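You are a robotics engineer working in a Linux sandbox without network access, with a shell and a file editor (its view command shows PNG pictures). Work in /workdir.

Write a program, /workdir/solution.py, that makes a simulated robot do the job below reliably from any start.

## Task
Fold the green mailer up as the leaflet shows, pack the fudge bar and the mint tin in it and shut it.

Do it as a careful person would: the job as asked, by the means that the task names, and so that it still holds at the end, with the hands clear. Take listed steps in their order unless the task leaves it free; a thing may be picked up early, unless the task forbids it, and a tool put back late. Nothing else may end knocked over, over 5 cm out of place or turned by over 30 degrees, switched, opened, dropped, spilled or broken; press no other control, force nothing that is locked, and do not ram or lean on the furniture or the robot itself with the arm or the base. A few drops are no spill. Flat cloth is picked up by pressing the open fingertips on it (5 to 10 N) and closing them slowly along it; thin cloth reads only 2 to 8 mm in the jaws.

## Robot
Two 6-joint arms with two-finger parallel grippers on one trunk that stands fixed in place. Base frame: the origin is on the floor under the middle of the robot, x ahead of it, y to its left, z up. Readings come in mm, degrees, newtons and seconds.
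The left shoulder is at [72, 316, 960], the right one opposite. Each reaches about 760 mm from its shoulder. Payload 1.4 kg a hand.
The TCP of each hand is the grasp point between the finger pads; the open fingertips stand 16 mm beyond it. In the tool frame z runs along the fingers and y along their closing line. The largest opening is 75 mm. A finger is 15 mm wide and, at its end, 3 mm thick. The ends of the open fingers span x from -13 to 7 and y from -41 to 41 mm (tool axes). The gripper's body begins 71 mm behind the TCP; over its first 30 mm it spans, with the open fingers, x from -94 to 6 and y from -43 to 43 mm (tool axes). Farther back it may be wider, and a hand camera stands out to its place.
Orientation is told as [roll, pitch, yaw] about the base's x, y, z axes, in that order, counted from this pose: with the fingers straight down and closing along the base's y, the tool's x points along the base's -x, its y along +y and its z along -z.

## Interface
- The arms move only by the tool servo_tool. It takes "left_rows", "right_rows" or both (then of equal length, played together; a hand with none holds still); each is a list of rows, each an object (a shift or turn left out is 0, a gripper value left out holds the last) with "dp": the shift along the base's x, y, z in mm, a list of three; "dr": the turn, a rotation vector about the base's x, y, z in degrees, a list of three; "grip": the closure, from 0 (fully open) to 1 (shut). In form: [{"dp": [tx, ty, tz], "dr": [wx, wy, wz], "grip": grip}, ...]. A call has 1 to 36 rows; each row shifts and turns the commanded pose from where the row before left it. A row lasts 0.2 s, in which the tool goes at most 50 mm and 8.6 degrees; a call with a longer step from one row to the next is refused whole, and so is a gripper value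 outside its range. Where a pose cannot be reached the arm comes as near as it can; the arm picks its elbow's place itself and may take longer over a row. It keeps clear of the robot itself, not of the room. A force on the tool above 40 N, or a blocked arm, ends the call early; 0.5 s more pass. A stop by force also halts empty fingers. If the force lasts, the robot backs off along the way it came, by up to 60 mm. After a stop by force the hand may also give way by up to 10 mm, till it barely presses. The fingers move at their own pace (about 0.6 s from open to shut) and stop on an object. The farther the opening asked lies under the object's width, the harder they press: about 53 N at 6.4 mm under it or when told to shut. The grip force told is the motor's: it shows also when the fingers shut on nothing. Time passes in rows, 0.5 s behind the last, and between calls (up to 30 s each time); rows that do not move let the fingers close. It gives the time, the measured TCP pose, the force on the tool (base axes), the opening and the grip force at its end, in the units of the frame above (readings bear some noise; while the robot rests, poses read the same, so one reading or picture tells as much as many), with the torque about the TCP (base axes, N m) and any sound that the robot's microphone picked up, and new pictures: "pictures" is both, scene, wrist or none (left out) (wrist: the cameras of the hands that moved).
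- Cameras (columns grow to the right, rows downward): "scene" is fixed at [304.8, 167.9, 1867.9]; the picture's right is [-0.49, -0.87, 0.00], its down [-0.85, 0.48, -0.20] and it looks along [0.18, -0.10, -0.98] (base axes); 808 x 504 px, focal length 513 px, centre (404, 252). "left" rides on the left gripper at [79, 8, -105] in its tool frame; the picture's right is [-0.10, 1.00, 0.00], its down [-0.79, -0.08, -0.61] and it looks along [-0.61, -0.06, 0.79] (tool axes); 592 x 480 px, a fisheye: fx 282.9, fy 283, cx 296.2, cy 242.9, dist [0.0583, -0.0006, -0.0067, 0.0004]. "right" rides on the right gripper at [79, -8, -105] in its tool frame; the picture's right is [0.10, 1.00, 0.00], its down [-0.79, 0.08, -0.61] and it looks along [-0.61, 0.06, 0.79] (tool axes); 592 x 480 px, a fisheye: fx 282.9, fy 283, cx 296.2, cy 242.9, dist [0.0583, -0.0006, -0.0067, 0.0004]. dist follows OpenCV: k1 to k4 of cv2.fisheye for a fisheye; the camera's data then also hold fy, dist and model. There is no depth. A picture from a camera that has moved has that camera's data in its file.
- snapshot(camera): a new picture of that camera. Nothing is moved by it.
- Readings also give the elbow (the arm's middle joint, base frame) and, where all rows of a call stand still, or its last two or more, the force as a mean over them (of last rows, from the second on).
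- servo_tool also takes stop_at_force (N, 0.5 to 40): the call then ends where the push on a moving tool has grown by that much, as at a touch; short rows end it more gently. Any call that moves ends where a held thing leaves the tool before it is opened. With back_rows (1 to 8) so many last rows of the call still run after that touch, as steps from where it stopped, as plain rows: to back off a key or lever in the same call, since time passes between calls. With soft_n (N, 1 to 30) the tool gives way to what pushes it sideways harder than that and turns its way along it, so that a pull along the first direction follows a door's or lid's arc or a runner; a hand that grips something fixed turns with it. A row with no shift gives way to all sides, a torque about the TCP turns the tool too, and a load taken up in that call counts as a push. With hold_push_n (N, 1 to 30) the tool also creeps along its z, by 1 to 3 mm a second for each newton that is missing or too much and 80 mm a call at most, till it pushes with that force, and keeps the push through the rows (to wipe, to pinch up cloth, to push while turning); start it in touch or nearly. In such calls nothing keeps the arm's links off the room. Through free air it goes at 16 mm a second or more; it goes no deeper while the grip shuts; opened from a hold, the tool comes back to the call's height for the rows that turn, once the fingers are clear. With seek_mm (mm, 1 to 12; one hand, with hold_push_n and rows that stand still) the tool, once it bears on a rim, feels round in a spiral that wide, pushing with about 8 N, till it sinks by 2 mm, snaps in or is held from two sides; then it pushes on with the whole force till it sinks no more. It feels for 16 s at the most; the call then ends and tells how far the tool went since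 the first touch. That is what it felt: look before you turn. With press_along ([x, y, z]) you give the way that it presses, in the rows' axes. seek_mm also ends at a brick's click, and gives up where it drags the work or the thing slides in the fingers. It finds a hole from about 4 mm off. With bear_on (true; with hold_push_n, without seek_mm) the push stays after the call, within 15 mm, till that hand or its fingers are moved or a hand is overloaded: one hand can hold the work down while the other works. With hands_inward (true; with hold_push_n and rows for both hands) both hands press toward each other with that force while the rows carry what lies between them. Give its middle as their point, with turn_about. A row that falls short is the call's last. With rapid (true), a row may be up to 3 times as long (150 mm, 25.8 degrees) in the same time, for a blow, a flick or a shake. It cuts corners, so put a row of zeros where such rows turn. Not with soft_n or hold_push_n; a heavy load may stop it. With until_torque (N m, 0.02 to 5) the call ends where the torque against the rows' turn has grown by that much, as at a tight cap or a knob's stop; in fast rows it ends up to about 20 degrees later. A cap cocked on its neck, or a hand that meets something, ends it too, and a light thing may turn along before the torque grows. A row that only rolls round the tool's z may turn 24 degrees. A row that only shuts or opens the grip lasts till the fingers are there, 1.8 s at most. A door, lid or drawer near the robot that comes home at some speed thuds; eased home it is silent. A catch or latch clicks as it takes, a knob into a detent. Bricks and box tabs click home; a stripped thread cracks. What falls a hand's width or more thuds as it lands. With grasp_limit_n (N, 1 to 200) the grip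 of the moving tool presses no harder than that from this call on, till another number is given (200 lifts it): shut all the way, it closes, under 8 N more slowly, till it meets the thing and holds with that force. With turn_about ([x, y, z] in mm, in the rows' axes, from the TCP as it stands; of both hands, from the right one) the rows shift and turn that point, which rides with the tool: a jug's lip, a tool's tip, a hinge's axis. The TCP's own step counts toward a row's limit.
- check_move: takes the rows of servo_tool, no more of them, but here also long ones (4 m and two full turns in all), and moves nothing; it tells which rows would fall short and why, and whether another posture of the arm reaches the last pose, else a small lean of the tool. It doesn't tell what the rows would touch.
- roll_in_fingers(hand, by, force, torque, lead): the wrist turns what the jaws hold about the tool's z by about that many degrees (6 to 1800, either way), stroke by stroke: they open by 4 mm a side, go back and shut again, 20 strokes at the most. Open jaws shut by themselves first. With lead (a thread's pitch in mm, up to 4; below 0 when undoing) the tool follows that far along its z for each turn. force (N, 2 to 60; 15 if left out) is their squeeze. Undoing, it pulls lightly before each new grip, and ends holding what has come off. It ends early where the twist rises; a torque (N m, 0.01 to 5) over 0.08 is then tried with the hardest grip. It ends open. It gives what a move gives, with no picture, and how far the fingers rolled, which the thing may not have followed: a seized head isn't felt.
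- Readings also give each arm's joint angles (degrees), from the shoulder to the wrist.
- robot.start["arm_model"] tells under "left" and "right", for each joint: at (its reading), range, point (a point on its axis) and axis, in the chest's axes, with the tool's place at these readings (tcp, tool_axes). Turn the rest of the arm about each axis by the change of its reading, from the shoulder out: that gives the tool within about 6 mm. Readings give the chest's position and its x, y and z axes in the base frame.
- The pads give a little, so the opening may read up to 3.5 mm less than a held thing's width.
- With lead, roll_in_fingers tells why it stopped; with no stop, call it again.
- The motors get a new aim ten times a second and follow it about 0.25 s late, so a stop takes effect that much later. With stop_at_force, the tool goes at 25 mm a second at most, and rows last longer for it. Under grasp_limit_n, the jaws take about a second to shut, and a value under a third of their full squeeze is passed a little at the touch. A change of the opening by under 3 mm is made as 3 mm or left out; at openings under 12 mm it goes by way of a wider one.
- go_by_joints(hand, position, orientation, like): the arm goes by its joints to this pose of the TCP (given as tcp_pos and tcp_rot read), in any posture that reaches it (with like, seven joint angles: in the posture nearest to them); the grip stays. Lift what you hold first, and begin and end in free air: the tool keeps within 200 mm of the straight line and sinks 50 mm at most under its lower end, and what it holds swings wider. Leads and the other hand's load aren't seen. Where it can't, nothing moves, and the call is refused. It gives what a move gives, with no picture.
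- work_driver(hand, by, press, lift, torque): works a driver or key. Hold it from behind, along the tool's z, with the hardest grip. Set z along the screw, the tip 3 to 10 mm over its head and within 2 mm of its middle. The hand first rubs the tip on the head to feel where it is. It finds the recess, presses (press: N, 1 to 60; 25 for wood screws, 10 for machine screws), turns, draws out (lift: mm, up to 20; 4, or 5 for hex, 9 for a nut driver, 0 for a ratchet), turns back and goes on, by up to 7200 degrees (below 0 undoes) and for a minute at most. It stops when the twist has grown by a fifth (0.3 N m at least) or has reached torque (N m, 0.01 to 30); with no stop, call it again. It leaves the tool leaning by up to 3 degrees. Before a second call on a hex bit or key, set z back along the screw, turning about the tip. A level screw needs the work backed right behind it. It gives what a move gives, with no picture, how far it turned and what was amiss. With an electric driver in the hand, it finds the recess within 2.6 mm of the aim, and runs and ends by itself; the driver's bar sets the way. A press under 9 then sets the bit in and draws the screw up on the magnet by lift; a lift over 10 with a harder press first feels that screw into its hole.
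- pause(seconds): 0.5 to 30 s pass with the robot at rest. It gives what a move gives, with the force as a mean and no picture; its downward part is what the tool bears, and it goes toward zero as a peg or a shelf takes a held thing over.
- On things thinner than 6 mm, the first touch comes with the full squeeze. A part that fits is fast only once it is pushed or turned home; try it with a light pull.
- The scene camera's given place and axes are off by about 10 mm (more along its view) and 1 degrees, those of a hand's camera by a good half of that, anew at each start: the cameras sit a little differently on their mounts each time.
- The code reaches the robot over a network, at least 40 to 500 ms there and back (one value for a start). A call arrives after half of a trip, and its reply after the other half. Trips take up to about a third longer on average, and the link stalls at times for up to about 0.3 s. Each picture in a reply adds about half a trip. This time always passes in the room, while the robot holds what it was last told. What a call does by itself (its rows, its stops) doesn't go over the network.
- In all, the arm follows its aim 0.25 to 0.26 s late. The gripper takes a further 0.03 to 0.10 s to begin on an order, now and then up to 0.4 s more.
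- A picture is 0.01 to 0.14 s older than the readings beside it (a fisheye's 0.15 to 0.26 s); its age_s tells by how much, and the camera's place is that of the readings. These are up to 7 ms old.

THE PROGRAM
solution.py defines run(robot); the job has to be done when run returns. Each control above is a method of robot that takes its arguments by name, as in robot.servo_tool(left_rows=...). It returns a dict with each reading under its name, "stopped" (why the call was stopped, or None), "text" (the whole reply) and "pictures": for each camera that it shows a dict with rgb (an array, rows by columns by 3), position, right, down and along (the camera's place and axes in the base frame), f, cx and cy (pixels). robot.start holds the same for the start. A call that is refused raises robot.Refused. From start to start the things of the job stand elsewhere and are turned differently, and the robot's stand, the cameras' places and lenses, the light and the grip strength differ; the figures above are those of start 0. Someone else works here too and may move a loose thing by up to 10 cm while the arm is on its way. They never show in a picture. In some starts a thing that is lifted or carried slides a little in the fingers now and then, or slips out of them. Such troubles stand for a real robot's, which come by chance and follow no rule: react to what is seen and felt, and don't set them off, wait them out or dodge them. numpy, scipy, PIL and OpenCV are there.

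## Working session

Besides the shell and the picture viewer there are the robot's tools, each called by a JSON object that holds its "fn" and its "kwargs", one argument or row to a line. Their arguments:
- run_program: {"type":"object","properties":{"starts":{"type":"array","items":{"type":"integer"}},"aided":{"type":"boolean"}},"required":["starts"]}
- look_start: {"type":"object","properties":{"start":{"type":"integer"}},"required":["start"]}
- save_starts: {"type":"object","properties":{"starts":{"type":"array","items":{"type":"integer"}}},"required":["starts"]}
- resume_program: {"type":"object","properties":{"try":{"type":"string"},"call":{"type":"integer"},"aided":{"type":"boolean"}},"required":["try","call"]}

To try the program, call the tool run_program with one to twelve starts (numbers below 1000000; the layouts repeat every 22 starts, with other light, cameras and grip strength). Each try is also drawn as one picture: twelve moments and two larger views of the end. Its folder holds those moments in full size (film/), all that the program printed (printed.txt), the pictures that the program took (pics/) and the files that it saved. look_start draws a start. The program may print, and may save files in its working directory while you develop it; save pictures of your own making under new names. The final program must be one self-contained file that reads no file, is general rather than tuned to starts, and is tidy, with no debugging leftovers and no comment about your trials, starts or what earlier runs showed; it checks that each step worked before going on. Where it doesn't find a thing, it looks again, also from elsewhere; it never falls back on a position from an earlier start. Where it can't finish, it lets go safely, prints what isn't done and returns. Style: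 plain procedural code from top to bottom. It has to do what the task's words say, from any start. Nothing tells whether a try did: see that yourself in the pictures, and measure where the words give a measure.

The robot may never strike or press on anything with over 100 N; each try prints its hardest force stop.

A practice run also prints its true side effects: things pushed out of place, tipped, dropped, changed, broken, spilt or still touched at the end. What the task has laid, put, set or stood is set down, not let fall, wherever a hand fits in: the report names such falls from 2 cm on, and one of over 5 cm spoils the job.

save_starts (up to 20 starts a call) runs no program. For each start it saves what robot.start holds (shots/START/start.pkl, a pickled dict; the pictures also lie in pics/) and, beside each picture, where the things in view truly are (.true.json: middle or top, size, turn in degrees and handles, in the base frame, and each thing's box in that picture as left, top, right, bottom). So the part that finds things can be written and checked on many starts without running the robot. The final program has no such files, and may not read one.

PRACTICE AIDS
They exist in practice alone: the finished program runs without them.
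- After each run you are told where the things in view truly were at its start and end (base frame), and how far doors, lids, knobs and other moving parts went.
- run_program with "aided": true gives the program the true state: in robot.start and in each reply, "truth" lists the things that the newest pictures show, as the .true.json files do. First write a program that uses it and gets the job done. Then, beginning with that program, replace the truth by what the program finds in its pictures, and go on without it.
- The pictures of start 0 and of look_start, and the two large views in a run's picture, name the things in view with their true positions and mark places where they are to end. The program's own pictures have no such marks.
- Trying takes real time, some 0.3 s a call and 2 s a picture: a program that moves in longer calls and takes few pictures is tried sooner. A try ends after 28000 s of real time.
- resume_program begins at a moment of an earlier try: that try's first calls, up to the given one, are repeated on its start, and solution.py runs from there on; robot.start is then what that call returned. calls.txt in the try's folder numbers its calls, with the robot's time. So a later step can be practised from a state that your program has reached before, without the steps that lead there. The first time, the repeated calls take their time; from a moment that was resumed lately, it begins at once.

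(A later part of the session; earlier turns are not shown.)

{"fn": "run_program", "kwargs": {
  "starts": [25,54,77,60,44],
  "aided": true
}}

```text
start 25: the program ran to its end; ended at 896 s after 446 calls; force stops 0; side effects: none; picture: runs/083_start25/film.png
truly, at the start (base frame, mm): green mailer middle [312.0, 99.0, 741.0], turned -96.0 degrees; fudge bar middle [442.0, 396.0, 749.0], turned -150.0 degrees; green mailer inside top [316.0, 98.0, 743.0], turned -96.0 degrees; mint tin middle [320.0, -225.0, 749.0], turned -97.0 degrees; green mailer right outer wall middle [298.0, -26.0, 741.0], turned to -0.0 degrees (shut 90.0, open 0.0); green mailer right wall top middle [294.0, -60.0, 741.0], turned to 0.0 degrees (shut 90.0, open 0.0); green mailer right front ear middle [213.0, -6.0, 741.0], turned to -0.0 degrees (shut 90.0, open 0.0); green mailer right inner wall middle [290.0, -94.0, 741.0], turned to 0.0 degrees (shut 90.0, open 0.0); green mailer right back ear middle [385.0, -25.0, 741.0], turned to 0.0 degrees (shut 90.0, open 0.0); green mailer front wall middle [225.0, 108.0, 741.0], turned to 0.0 degrees (shut 90.0, open 0.0); green mailer back wall middle [400.0, 89.0, 741.0], turned to -0.0 degrees (shut 90.0, open 0.0); green mailer right lid wing middle [474.0, -25.0, 741.0], turned to 0.0 degrees (shut 90.0, open 0.0); green mailer lid middle [485.0, 79.0, 741.0], turned to -0.0 degrees (shut 90.0, open 0.0); green mailer left front ear middle [239.0, 222.0, 741.0], turned to -0.0 degrees (shut 90.0, open 0.0); green mailer left outer wall middle [326.0, 223.0, 741.0], turned to -0.0 degrees (shut 90.0, open 0.0); green mailer left back ear middle [411.0, 203.0, 741.0], turned to 0.0 degrees (shut 90.0,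 open 0.0)
truly, at the end (base frame, mm): chocolate mousse middle [250.0, -550.0, 769.0], turned -90.0 degrees; green mailer left wall top middle [399.0, 99.0, 805.0], turned to 89.7 degrees (shut 90.0, open 0.0); green mailer right wall top middle [399.0, -81.0, 805.0], turned to 89.6 degrees (shut 90.0, open 0.0); green mailer left outer wall middle [399.0, 102.0, 773.0], turned to 89.6 degrees (shut 90.0, open 0.0); green mailer left inner wall middle [399.0, 95.0, 774.0], turned to 89.7 degrees (shut 90.0, open 0.0); green mailer left lid wing middle [400.0, 87.0, 779.0], turned to 98.5 degrees (shut 90.0, open 0.0); green mailer right outer wall middle [399.0, -85.0, 773.0], turned to 89.6 degrees (shut 90.0, open 0.0); green mailer right inner wall middle [399.0, -78.0, 774.0], turned to 89.7 degrees (shut 90.0, open 0.0); green mailer right lid wing middle [400.0, -69.0, 779.0], turned to 99.3 degrees (shut 90.0, open 0.0); pistachio mousse middle [250.0, -625.0, 769.0], turned -90.0 degrees; green mailer front wall middle [342.0, 9.0, 773.0], turned to 89.2 degrees (shut 90.0, open 0.0); green mailer lid middle [399.0, 9.0, 802.0], turned to 91.2 degrees (shut 90.0, open 0.0); green mailer back wall middle [455.0, 9.0, 773.0], turned to 91.2 degrees (shut 90.0, open 0.0); red napkin middle [441.0, -650.0, 762.0], its own corners [[364.0, -672.0, 745.0], [434.0, -744.0, 741.0], [516.0, -736.0, 772.0], [359.0, -535.0, 744.0]], 18% lying open; raspberry mousse middle [250.0, -700.0, 769.0], turned -90.0 degrees
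truly, parts that move: green mailer right outer wall turns from 90 (shut) to 0 (open) degrees: -0 at the start, -0 to 90.4 on the way, 89.6 at the end; green mailer right wall top turns from 90 (shut) to 0 (open) degrees: 0 at the start, 0 to 92.7 on the way, 89.6 at the end; green mailer right front ear turns from 90 (shut) to 0 (open) degrees: -0 at the start, -9.2 to 166.7 on the way, 89.5 at the end; green mailer right inner wall turns from 90 (shut) to 0 (open) degrees: 0 at the start, 0 to 111.1 on the way, 89.7 at the end; green mailer right back ear turns from 90 (shut) to 0 (open) degrees: 0 at the start, -46.1 to 157.6 on the way, 89.5 at the end; green mailer front wall turns from 90 (shut) to 0 (open) degrees: 0 at the start, -0.6 to 139.4 on the way, 89.2 at the end; green mailer back wall turns from 90 (shut) to 0 (open) degrees: -0 at the start, -0 to 153.1 on the way, 91.2 at the end; green mailer right lid wing turns from 90 (shut) to 0 (open) degrees: 0 at the start, 0 to 172 on the way, 99.3 at the end
The mailer is folded, packed and shut.

start 54: the program ran to its end; ended at 863 s after 436 calls; force stops 0; side effects: none; picture: runs/083_start54/film.png
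truly, at the start (base frame, mm): green mailer middle [370.0, 43.0, 741.0], turned -87.0 degrees; fudge bar middle [411.0, 405.0, 749.0], turned 73.0 degrees; green mailer inside top [374.0, 44.0, 743.0], turned -87.0 degrees; mint tin middle [389.0, -255.0, 749.0], turned -39.0 degrees; green mailer left front ear middle [278.0, 154.0, 741.0], turned to -0.0 degrees (shut 90.0, open 0.0); green mailer right front ear middle [290.0, -76.0, 741.0], turned to -0.0 degrees (shut 90.0, open 0.0); green mailer left outer wall middle [364.0, 168.0, 741.0], turned to -0.0 degrees (shut 90.0, open 0.0); green mailer left wall top middle [362.0, 203.0, 741.0], turned to 0.0 degrees (shut 90.0, open 0.0); green mailer front wall middle [283.0, 39.0, 741.0], turned to 0.0 degrees (shut 90.0, open 0.0); green mailer left inner wall middle [360.0, 237.0, 741.0], turned to 0.0 degrees (shut 90.0, open 0.0); green mailer right outer wall middle [377.0, -81.0, 741.0], turned to -0.0 degrees (shut 90.0, open 0.0); green mailer right wall top middle [379.0, -116.0, 741.0], turned to 0.0 degrees (shut 90.0, open 0.0); green mailer right inner wall middle [381.0, -150.0, 741.0], turned to 0.0 degrees (shut 90.0, open 0.0); green mailer left back ear middle [451.0, 163.0, 741.0], turned to 0.0 degrees (shut 90.0, open 0.0); green mailer right back ear middle [463.0, -67.0, 741.0], turned to 0.0 degrees (shut 90.0, open 0.0); green mailer back wall middle [459.0, 48.0, 741.0], turned to -0.0 degrees (shut 90.0, open 0.0)
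truly, at the end (base frame, mm): green mailer left wall top middle [417.0, 92.0, 805.0], turned to 88.3 degrees (shut 90.0, open 0.0); green mailer right wall top middle [410.0, -88.0, 805.0], turned to 88.6 degrees (shut 90.0, open 0.0); green mailer left outer wall middle [417.0, 95.0, 773.0], turned to 89.6 degrees (shut 90.0, open 0.0); green mailer left inner wall middle [417.0, 88.0, 774.0], turned to 91.1 degrees (shut 90.0, open 0.0); green mailer right outer wall middle [410.0, -92.0, 773.0], turned to 89.6 degrees (shut 90.0, open 0.0); green mailer left lid wing middle [418.0, 80.0, 779.0], turned to 98.3 degrees (shut 90.0, open 0.0); green mailer right inner wall middle [410.0, -84.0, 774.0], turned to 90.8 degrees (shut 90.0, open 0.0); chocolate mousse middle [300.0, -600.0, 769.0], turned -90.0 degrees; green mailer right lid wing middle [411.0, -76.0, 779.0], turned to 99.3 degrees (shut 90.0, open 0.0); green mailer front wall middle [357.0, 4.0, 773.0], turned to 89.2 degrees (shut 90.0, open 0.0); green mailer tuck flap middle [360.0, 4.0, 772.0], turned to 88.4 degrees (shut 90.0, open 0.0); green mailer lid middle [414.0, 2.0, 802.0], turned to 91.2 degrees (shut 90.0, open 0.0); pistachio mousse middle [300.0, -675.0, 769.0], turned -90.0 degrees; green mailer back wall middle [469.0, 0.0, 773.0], turned to 91.2 degrees (shut 90.0, open 0.0)
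truly, parts that move: green mailer left front ear turns from 90 (shut) to 0 (open) degrees: -0 at the start, -6.8 to 159.8 on the way, 89.5 at the end; green mailer right front ear turns from 90 (shut) to 0 (open) degrees: -0 at the start, -6.8 to 163.9 on the way, 89.5 at the end; green mailer left outer wall turns from 90 (shut) to 0 (open) degrees: -0 at the start, -0 to 90.4 on the way, 89.6 at the end; green mailer left wall top turns from 90 (shut) to 0 (open) degrees: 0 at the start, -1 to 88.9 on the way, 88.3 at the end; green mailer front wall turns from 90 (shut) to 0 (open) degrees: 0 at the start, 0 to 138.2 on the way, 89.2 at the end; green mailer left inner wall turns from 90 (shut) to 0 (open) degrees: 0 at the start, -0.7 to 110.6 on the way, 91.1 at the end; green mailer right outer wall turns from 90 (shut) to 0 (open) degrees: -0 at the start, -0 to 90.4 on the way, 89.6 at the end; green mailer right wall top turns from 90 (shut) to 0 (open) degrees: 0 at the start, -0.1 to 92.4 on the way, 88.6 at the end
The mailer is folded, packed and shut.

start 77: the program ran to its end; ended at 890 s after 429 calls; force stops 0; side effects: none; picture: runs/083_start77/film.png
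truly, at the start (base frame, mm): green mailer middle [420.0, -54.0, 741.0], turned -97.0 degrees; fudge bar middle [311.0, 246.0, 749.0], turned 164.0 degrees; green mailer inside top [424.0, -54.0, 743.0], turned -97.0 degrees; mint tin middle [428.0, -488.0, 749.0], turned -123.0 degrees; green mailer left front ear middle [348.0, 71.0, 741.0], turned to -0.0 degrees (shut 90.0, open 0.0); green mailer left outer wall middle [436.0, 70.0, 741.0], turned to -0.0 degrees (shut 90.0, open 0.0); green mailer left wall top middle [440.0, 105.0, 741.0], turned to -0.0 degrees (shut 90.0, open 0.0); green mailer left inner wall middle [444.0, 139.0, 741.0], turned to -0.0 degrees (shut 90.0, open 0.0); green mailer front wall middle [333.0, -43.0, 741.0], turned to 0.0 degrees (shut 90.0, open 0.0); green mailer right inner wall middle [395.0, -247.0, 742.0], turned to -0.0 degrees (shut 90.0, open 0.0); green mailer right front ear middle [319.0, -157.0, 742.0], turned to 0.0 degrees (shut 90.0, open 0.0); green mailer right wall top middle [400.0, -213.0, 742.0], turned to -0.0 degrees (shut 90.0, open 0.0); green mailer right outer wall middle [404.0, -178.0, 742.0], turned to 0.0 degrees (shut 90.0, open 0.0); green mailer left back ear middle [520.0, 49.0, 741.0], turned to 0.0 degrees (shut 90.0, open 0.0); green mailer right back ear middle [491.0, -179.0, 741.0], turned to 0.0 degrees (shut 90.0, open 0.0); green mailer back wall middle [507.0, -65.0, 741.0], turned to -0.0 degrees (shut 90.0, open 0.0)
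truly, at the end (base frame, mm): green mailer left wall top middle [407.0, 95.0, 805.0], turned to 88.4 degrees (shut 90.0, open 0.0); green mailer right wall top middle [406.0, -85.0, 805.0], turned to 87.7 degrees (shut 90.0, open 0.0); green mailer left outer wall middle [407.0, 99.0, 773.0], turned to 89.6 degrees (shut 90.0, open 0.0); green mailer right outer wall middle [406.0, -89.0, 773.0], turned to 89.6 degrees (shut 90.0, open 0.0); green mailer left inner wall middle [407.0, 91.0, 774.0], turned to 91.0 degrees (shut 90.0, open 0.0); green mailer left lid wing middle [408.0, 84.0, 779.0], turned to 98.6 degrees (shut 90.0, open 0.0); green mailer right inner wall middle [406.0, -81.0, 774.0], turned to 91.6 degrees (shut 90.0, open 0.0); green mailer right lid wing middle [407.0, -73.0, 779.0], turned to 99.0 degrees (shut 90.0, open 0.0); green mailer front wall middle [349.0, 5.0, 773.0], turned to 89.3 degrees (shut 90.0, open 0.0); green mailer lid middle [407.0, 5.0, 802.0], turned to 91.3 degrees (shut 90.0, open 0.0); green mailer tuck flap middle [352.0, 5.0, 772.0], turned to 88.3 degrees (shut 90.0, open 0.0); green mailer back wall middle [462.0, 5.0, 773.0], turned to 91.1 degrees (shut 90.0, open 0.0)
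truly, parts that move: green mailer left front ear turns from 90 (shut) to 0 (open) degrees: -0 at the start, -11.5 to 158.9 on the way, 89.5 at the end; green mailer left outer wall turns from 90 (shut) to 0 (open) degrees: -0 at the start, -0 to 90.4 on the way, 89.6 at the end; green mailer left wall top turns from 90 (shut) to 0 (open) degrees: -0 at the start, -0 to 90.8 on the way, 88.4 at the end; green mailer left inner wall turns from 90 (shut) to 0 (open) degrees: -0 at the start, -0 to 108.2 on the way, 91 at the end; green mailer front wall turns from 90 (shut) to 0 (open) degrees: 0 at the start, -0.1 to 140.5 on the way, 89.3 at the end; green mailer right inner wall turns from 90 (shut) to 0 (open) degrees: -0 at the start, -0 to 111.1 on the way, 91.6 at the end; green mailer right front ear turns from 90 (shut) to 0 (open) degrees: 0 at the start, -11.5 to 160.5 on the way, 89.5 at the end; green mailer right wall top turns from 90 (shut) to 0 (open) degrees: -0 at the start, -0 to 88.7 on the way, 87.7 at the end
The mailer is folded, packed and shut.

start 60: the program ran to its end; ended at 758 s after 400 calls; force stops 0; side effects: none; picture: runs/083_start60/film.png
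truly, at the start (base frame, mm): green mailer middle [505.0, -84.0, 741.0], turned 6.0 degrees; fudge bar middle [380.0, 235.0, 749.0], turned -153.0 degrees; green mailer inside top [505.0, -80.0, 743.0], turned 6.0 degrees; mint tin middle [563.0, -403.0, 749.0], turned -148.0 degrees; green mailer left front ear middle [400.0, -182.0, 741.0], turned to -0.0 degrees (shut 90.0, open 0.0); green mailer left lid wing middle [382.0, 79.0, 741.0], turned to 0.0 degrees (shut 90.0, open 0.0); green mailer left wall top middle [346.0, -101.0, 741.0], turned to -0.0 degrees (shut 90.0, open 0.0); green mailer left inner wall middle [312.0, -105.0, 741.0], turned to -0.0 degrees (shut 90.0, open 0.0); green mailer left outer wall middle [381.0, -97.0, 741.0], turned to -0.0 degrees (shut 90.0, open 0.0); green mailer left back ear middle [382.0, -10.0, 741.0], turned to 0.0 degrees (shut 90.0, open 0.0); green mailer lid middle [487.0, 90.0, 741.0], turned to -0.0 degrees (shut 90.0, open 0.0); green mailer front wall middle [515.0, -171.0, 741.0], turned to 0.0 degrees (shut 90.0, open 0.0); green mailer tuck flap middle [478.0, 172.0, 741.0], turned to -0.0 degrees (shut 90.0, open 0.0); green mailer back wall middle [496.0, 4.0, 741.0], turned to -0.0 degrees (shut 90.0, open 0.0); green mailer right lid wing middle [591.0, 101.0, 741.0], turned to 0.0 degrees (shut 90.0, open 0.0); green mailer right front ear middle [629.0, -158.0, 741.0], turned to -0.0 degrees (shut 90.0, open 0.0)
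truly, at the end (base frame, mm): green mailer middle [446.0, 128.0, 741.0], turned -88.0 degrees; fudge bar middle [448.0, 161.0, 752.0], turned -177.0 degrees; green mailer inside top [450.0, 128.0, 743.0], turned -88.0 degrees; mint tin middle [456.0, 92.0, 752.0], turned -178.0 degrees; green mailer left wall top middle [443.0, 218.0, 805.0], turned to 88.3 degrees (shut 90.0, open 0.0); green mailer left lid wing middle [497.0, 235.0, 860.0], turned to 0.1 degrees (shut 90.0, open 0.0); green mailer left outer wall middle [443.0, 222.0, 773.0], turned to 89.6 degrees (shut 90.0, open 0.0); green mailer left inner wall middle [443.0, 215.0, 774.0], turned to 91.0 degrees (shut 90.0, open 0.0); green mailer front wall middle [389.0, 126.0, 773.0], turned to 89.5 degrees (shut 90.0, open 0.0); green mailer tuck flap middle [498.0, 130.0, 942.0], turned to 1.4 degrees (shut 90.0, open 0.0); green mailer lid middle [501.0, 130.0, 859.0], turned to 1.3 degrees (shut 90.0, open 0.0); green mailer back wall middle [502.0, 130.0, 773.0], turned to 90.2 degrees (shut 90.0, open 0.0); green mailer right lid wing middle [480.0, 51.0, 859.0], turned to 98.6 degrees (shut 90.0, open 0.0); green mailer right wall top middle [449.0, 38.0, 805.0], turned to 87.1 degrees (shut 90.0, open 0.0); green mailer right inner wall middle [449.0, 42.0, 774.0], turned to 92.2 degrees (shut 90.0, open 0.0); green mailer right outer wall middle [449.0, 35.0, 773.0], turned to 89.6 degrees (shut 90.0, open 0.0)
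truly, parts that move: green mailer left front ear turns from 90 (shut) to 0 (open) degrees: -0 at the start, -11 to 160.8 on the way, 89.5 at the end; green mailer left lid wing turns from 90 (shut) to 0 (open) degrees: 0 at the start, 0 to 0.1 on the way, 0.1 at the end; green mailer left wall top turns from 90 (shut) to 0 (open) degrees: -0 at the start, -0 to 88.9 on the way, 88.3 at the end; green mailer left inner wall turns from 90 (shut) to 0 (open) degrees: -0 at the start, -0 to 107 on the way, 91 at the end; green mailer left outer wall turns from 90 (shut) to 0 (open) degrees: -0 at the start, -0 to 90.4 on the way, 89.6 at the end; green mailer left back ear turns from 90 (shut) to 0 (open) degrees: 0 at the start, -28.8 to 145.3 on the way, 89.5 at the end; green mailer lid turns from 90 (shut) to 0 (open) degrees: -0 at the start, -0.1 to 10.6 on the way, 1.3 at the end; green mailer front wall turns from 90 (shut) to 0 (open) degrees: 0 at the start, 0 to 140.2 on the way, 89.5 at the end
While putting the fudge bar aside: a move was cut short: stopped in row 8 (left hand): the held thing left the tool; the commanded pose is now the measured one.
While folding the left wing: the left hand finds no way to its place.
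While folding the left wing: the left hand finds no way to its place.
While folding the left wing: the left hand finds no way to its place.
Stopped: folding the left wing didn't work. Not done: folding the left wing, folding the tuck, shutting the lid

start 44: the program ran to its end; ended at 804 s after 418 calls; force stops 0; side effects: none; picture: runs/083_start44/film.png
truly, at the start (base frame, mm): green mailer middle [486.0, 257.0, 741.0], turned -158.0 degrees; fudge bar middle [556.0, 481.0, 749.0], turned -37.0 degrees; green mailer inside top [487.0, 253.0, 743.0], turned -158.0 degrees; mint tin middle [545.0, -156.0, 749.0], turned 26.0 degrees; chocolate mousse middle [400.0, -600.0, 769.0], turned -90.0 degrees; green mailer right front ear middle [347.0, 295.0, 741.0], turned to -0.0 degrees (shut 90.0, open 0.0); pistachio mousse middle [400.0, -675.0, 769.0], turned -90.0 degrees; green mailer front wall middle [453.0, 338.0, 741.0], turned to 0.0 degrees (shut 90.0, open 0.0); green mailer right inner wall middle [305.0, 185.0, 741.0], turned to -0.0 degrees (shut 90.0, open 0.0); green mailer right wall top middle [337.0, 198.0, 741.0], turned to -0.0 degrees (shut 90.0, open 0.0); green mailer right outer wall middle [369.0, 211.0, 741.0], turned to -0.0 degrees (shut 90.0, open 0.0); raspberry mousse middle [400.0, -750.0, 769.0], turned -90.0 degrees
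truly, at the end (base frame, mm): green mailer middle [372.0, 2.0, 741.0], turned -98.0 degrees; green mailer left wall top middle [385.0, 92.0, 805.0], turned to 88.8 degrees (shut 90.0, open 0.0); green mailer right wall top middle [360.0, -87.0, 805.0], turned to 87.8 degrees (shut 90.0, open 0.0); green mailer right outer wall middle [359.0, -90.0, 773.0], turned to 89.6 degrees (shut 90.0, open 0.0); green mailer left outer wall middle [386.0, 95.0, 773.0], turned to 89.6 degrees (shut 90.0, open 0.0); green mailer left inner wall middle [385.0, 88.0, 774.0], turned to 90.5 degrees (shut 90.0, open 0.0); green mailer right inner wall middle [360.0, -83.0, 774.0], turned to 91.6 degrees (shut 90.0, open 0.0); green mailer left lid wing middle [384.0, 80.0, 779.0], turned to 98.4 degrees (shut 90.0, open 0.0); green mailer right lid wing middle [362.0, -75.0, 779.0], turned to 99.3 degrees (shut 90.0, open 0.0); chocolate mousse middle [400.0, -600.0, 769.0], turned -90.0 degrees; green mailer front wall middle [316.0, 11.0, 773.0], turned to 89.2 degrees (shut 90.0, open 0.0); green mailer lid middle [373.0, 2.0, 802.0], turned to 91.2 degrees (shut 90.0, open 0.0); green mailer tuck flap middle [319.0, 10.0, 772.0], turned to 88.4 degrees (shut 90.0, open 0.0); green mailer back wall middle [428.0, -6.0, 773.0], turned to 91.2 degrees (shut 90.0, open 0.0); pistachio mousse middle [400.0, -675.0, 769.0], turned -90.0 degrees
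truly, parts that move: green mailer right front ear turns from 90 (shut) to 0 (open) degrees: -0 at the start, -7.8 to 153.8 on the way, 89.5 at the end; green mailer front wall turns from 90 (shut) to 0 (open) degrees: 0 at the start, 0 to 138.7 on the way, 89.2 at the end; green mailer right inner wall turns from 90 (shut) to 0 (open) degrees: -0 at the start, -0 to 110.5 on the way, 91.6 at the end; green mailer right wall top turns from 90 (shut) to 0 (open) degrees: -0 at the start, -0 to 92.9 on the way, 87.8 at the end; green mailer right outer wall turns from 90 (shut) to 0 (open) degrees: -0 at the start, -0 to 90.4 on the way, 89.6 at the end; green mailer right back ear turns from 90 (shut) to 0 (open) degrees: 0 at the start, -27.9 to 148.4 on the way, 89.5 at the end; green mailer back wall turns from 90 (shut) to 0 (open) degrees: -0 at the start, -0 to 148.3 on the way, 91.2 at the end; green mailer left front ear turns from 90 (shut) to 0 (open) degrees: -0 at the start, -7.8 to 152.2 on the way, 89.5 at the end
While shutting the lid: the tuck has slipped from under the finger.
The mailer is folded, packed and shut.
```

```bash
cd /workdir; grep -c leant runs/083*/log.txt | tr '\n' ' '; echo; sed -n '/^-- 15/,/^-- 16/p' runs/083_start60/log.txt | sed 's/fudg.*//' | sed -n '1,5p;13,30p' | cut -c1-140; sed -n '/^-- 16/,/^-- 17/p' runs/083_start60/log.txt | sed 's/fudg.*//' | sed -n '1,12p' | cut -c1-140; echo; grep -B1 -A13 "^== s18" runs/083_start44/log.txt | sed 's/fudg.*//' | cut -c1-130
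```

```text
runs/083_start25/log.txt:0 runs/083_start44/log.txt:0 runs/083_start54/log.txt:0 runs/083_start60/log.txt:0 runs/083_start77/log.txt:0 
-- 15 folding the right wing
340 grip_tuck:1589 l @-63,47,253 e-2,1,2 F1,-2,-0 w49.4/0 
341 grip_tuck:1590 l @-10,50,203 e-0,1,2 F1,0,1 w49.4/0 
342 grip_card:1015 l @-11,48,201 e-1,-1,-0 F0,-1,-0 w2.3/25 box444,128,-88 T=4 
343 fold_wing:1612 l @-11,48,199 e-1,-1,-2 F-1,-3,4 w2.3/25 box444,128,-88/z1,t0 
351 fold_wing:1615 r @63,47,128 e-1,-1,7 F3,-2,1 w62.7/0 l @-9,45,199 e1,-3,-2 F-3,-0,7 w2.7/25 box443,128,-89/z1,t0 L=-0 rw=123 
352 fold_wing:1615 r @52,59,127 e1,3,8 F5,-9,1 w62.7/1 l @-10,46,199 e0,-3,-2 F-0,-0,5 w2.7/25 rw=149 
353 fold_wing:1616 r @48,50,122 e4,-1,-2 F-1,7,-1 w46.7/0 l @-11,48,199 e-1,-1,-2 F-1,0,5 w2.3/25 box443,128,-88/z1,t0 
354 fold_wing:1617 r @46,48,121 e2,-3,-3 F1,-1,1 w6.8/35 box446,128,-88/z1,t0 L=2 rw=172 
355 fold_wing:1618 r @49,50,121 e1,-1,-3 F-0,2,-0 w44.1/0 rw=148 
356 fold_wing:1619 r @150,34,120 e1,2,-3 F-1,1,-2 w61.9/0 box446,128,-88 rw=99 
357 fold_wing:1621 r @449,-172,189 e-1,1,-1 F-0,-3,-2 w21.7/0 box446,128,-88/z1,t0 
358 release_tuck:1595 l @-11,47,201 e-1,-1,0 F-1,0,-1 w2.3/25 box446,128,-88 
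359 release_tuck:1596 l @-11,48,201 e-1,-1,0 F0,-1,1 w40.3/0 T=1 
360 release_tuck:1597 l @-62,46,253 e0,-0,1 F1,-7,-3 w40.3/0 
361 looks:913 l @-209,-143,191 e1,0,1 F-0,1,0 w0.0/45 
364 LOCATE n=3 cpu2 441,127,-88 err 2.2,0.9,0.1 L=2/2 T=2/1 rw=102/99  share 0.86 
== s16 call 364 t=689
-- 16 folding the left wing
-- 16 folding the left wing
365 grip_tuck:1589 r @65,47,252 e3,1,1 F1,-3,-1 w49.8/0 
366 grip_tuck:1590 r @12,50,203 e2,-0,2 F2,-2,-0 w49.8/0 
367 grip_card:1015 r @11,52,201 e1,2,0 F-2,2,0 w2.3/25 box446,128,-88/z1,t0 
368 fold_wing:1612 r @11,54,199 e1,4,-3 F5,-5,6 w2.3/25 box446,128,-88 
PRINT While folding the left wing: the left hand finds no way to its place.
369 let_go:487 r @11,54,201 e-1,0,3 F-1,2,1 w2.3/25 box446,128,-88/z1,t0 
370 let_go:492 r @12,54,198 e1,-1,-1 F2,-1,-1 w40.3/0 box446,128,-88 
371 draw_back:500 r @63,49,239 e0,-1,-7 F-0,-1,-1 w40.3/0 
373 withdraw:520 r @450,-168,190 e-1,1,0 F-1,1,-0 w0.0/44 
376 LOCATE n=3 cpu1 441,127,-88 err 2.4,1.3,0.2 L=2/1 T=3/1 lw=-0/0  share 0.86 
377 grip_tuck:1589 r @63,45,253 e1,-0,2 F0,1,0 w50.5/0 

378 LOCATE n=3 cpu2 406,1,-88 err 4.8,-2.7,0.0 L=-11/-12 T=65/63  share 0.95 
== s18 call 378 t=743
-- 18 shutting the lid
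379 shut_lid:1683 r @6,99,221 e1,2,4 F0,0,1 w61.9/0 
380 shut_lid:1684 r @7,83,192 e2,1,-1 F-0,6,1 w61.9/0 
381 shut_lid:1685 r @7,72,187 e2,1,-5 F-0,4,2 w61.9/0 L=-6 
382 shut_lid:1685 r @5,63,182 e1,2,-9 F0,4,2 w61.9/0 L=-3 T=70 
383 shut_lid:1685 r @7,56,176 e3,3,-11 F0,2,3 w61.9/1 L=2 T=73 
384 shut_lid:1685 r @6,52,171 e3,3,-11 F0,4,3 w62.2/0 L=10 
385 shut_lid:1685 r @8,49,156 e6,3,-17 F-0,3,1 w61.9/0 box406,1,-90/z1,t0 L=14 T=63 
386 shut_lid:1687 r @13,37,132 e8,1,-25 F0,3,2 w45.6/0 box392,0,-92 L=12 
387 shut_lid:1688 r @16,33,126 e11,-3,-32 F-0,5,-1 w0.0/41 box387,-1,-95 L=3 
388 shut_lid:1691 r @16,36,124 e11,-0,-34 F0,-6,1 w75.0/0 box374,-1,-97/z2,t3 L=6 
389 shut_lid:1692 r @4,72,238 e-1,1,3 F0,-6,-1 w75.0/0 box370,-1,-98 L=2 
PRINT While shutting the lid: the tuck has slipped from under the finger.
```

```bash
cd /workdir && ls runs | tail -8 && wc -l dev/parts/*.py
```

```text
080_start32
080_start33
080_start35
083_start25
083_start44
083_start54
083_start60
083_start77
   88 dev/parts/10_head.py
   70 dev/parts/20_mailer.py
  130 dev/parts/30_arms.py
  234 dev/parts/40_motion.py
  200 dev/parts/50_vision.py
  133 dev/parts/55_calib.py
   28 dev/parts/57_table.py
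   97 dev/parts/58_locate.py
   97 dev/parts/60_tools.py
   90 dev/parts/65_slide.py
  107 dev/parts/70_walls.py
  181 dev/parts/72_ears.py
  103 dev/parts/75_items.py
  145 dev/parts/78_lid.py
   74 dev/parts/90_run.py
 1777 total
```

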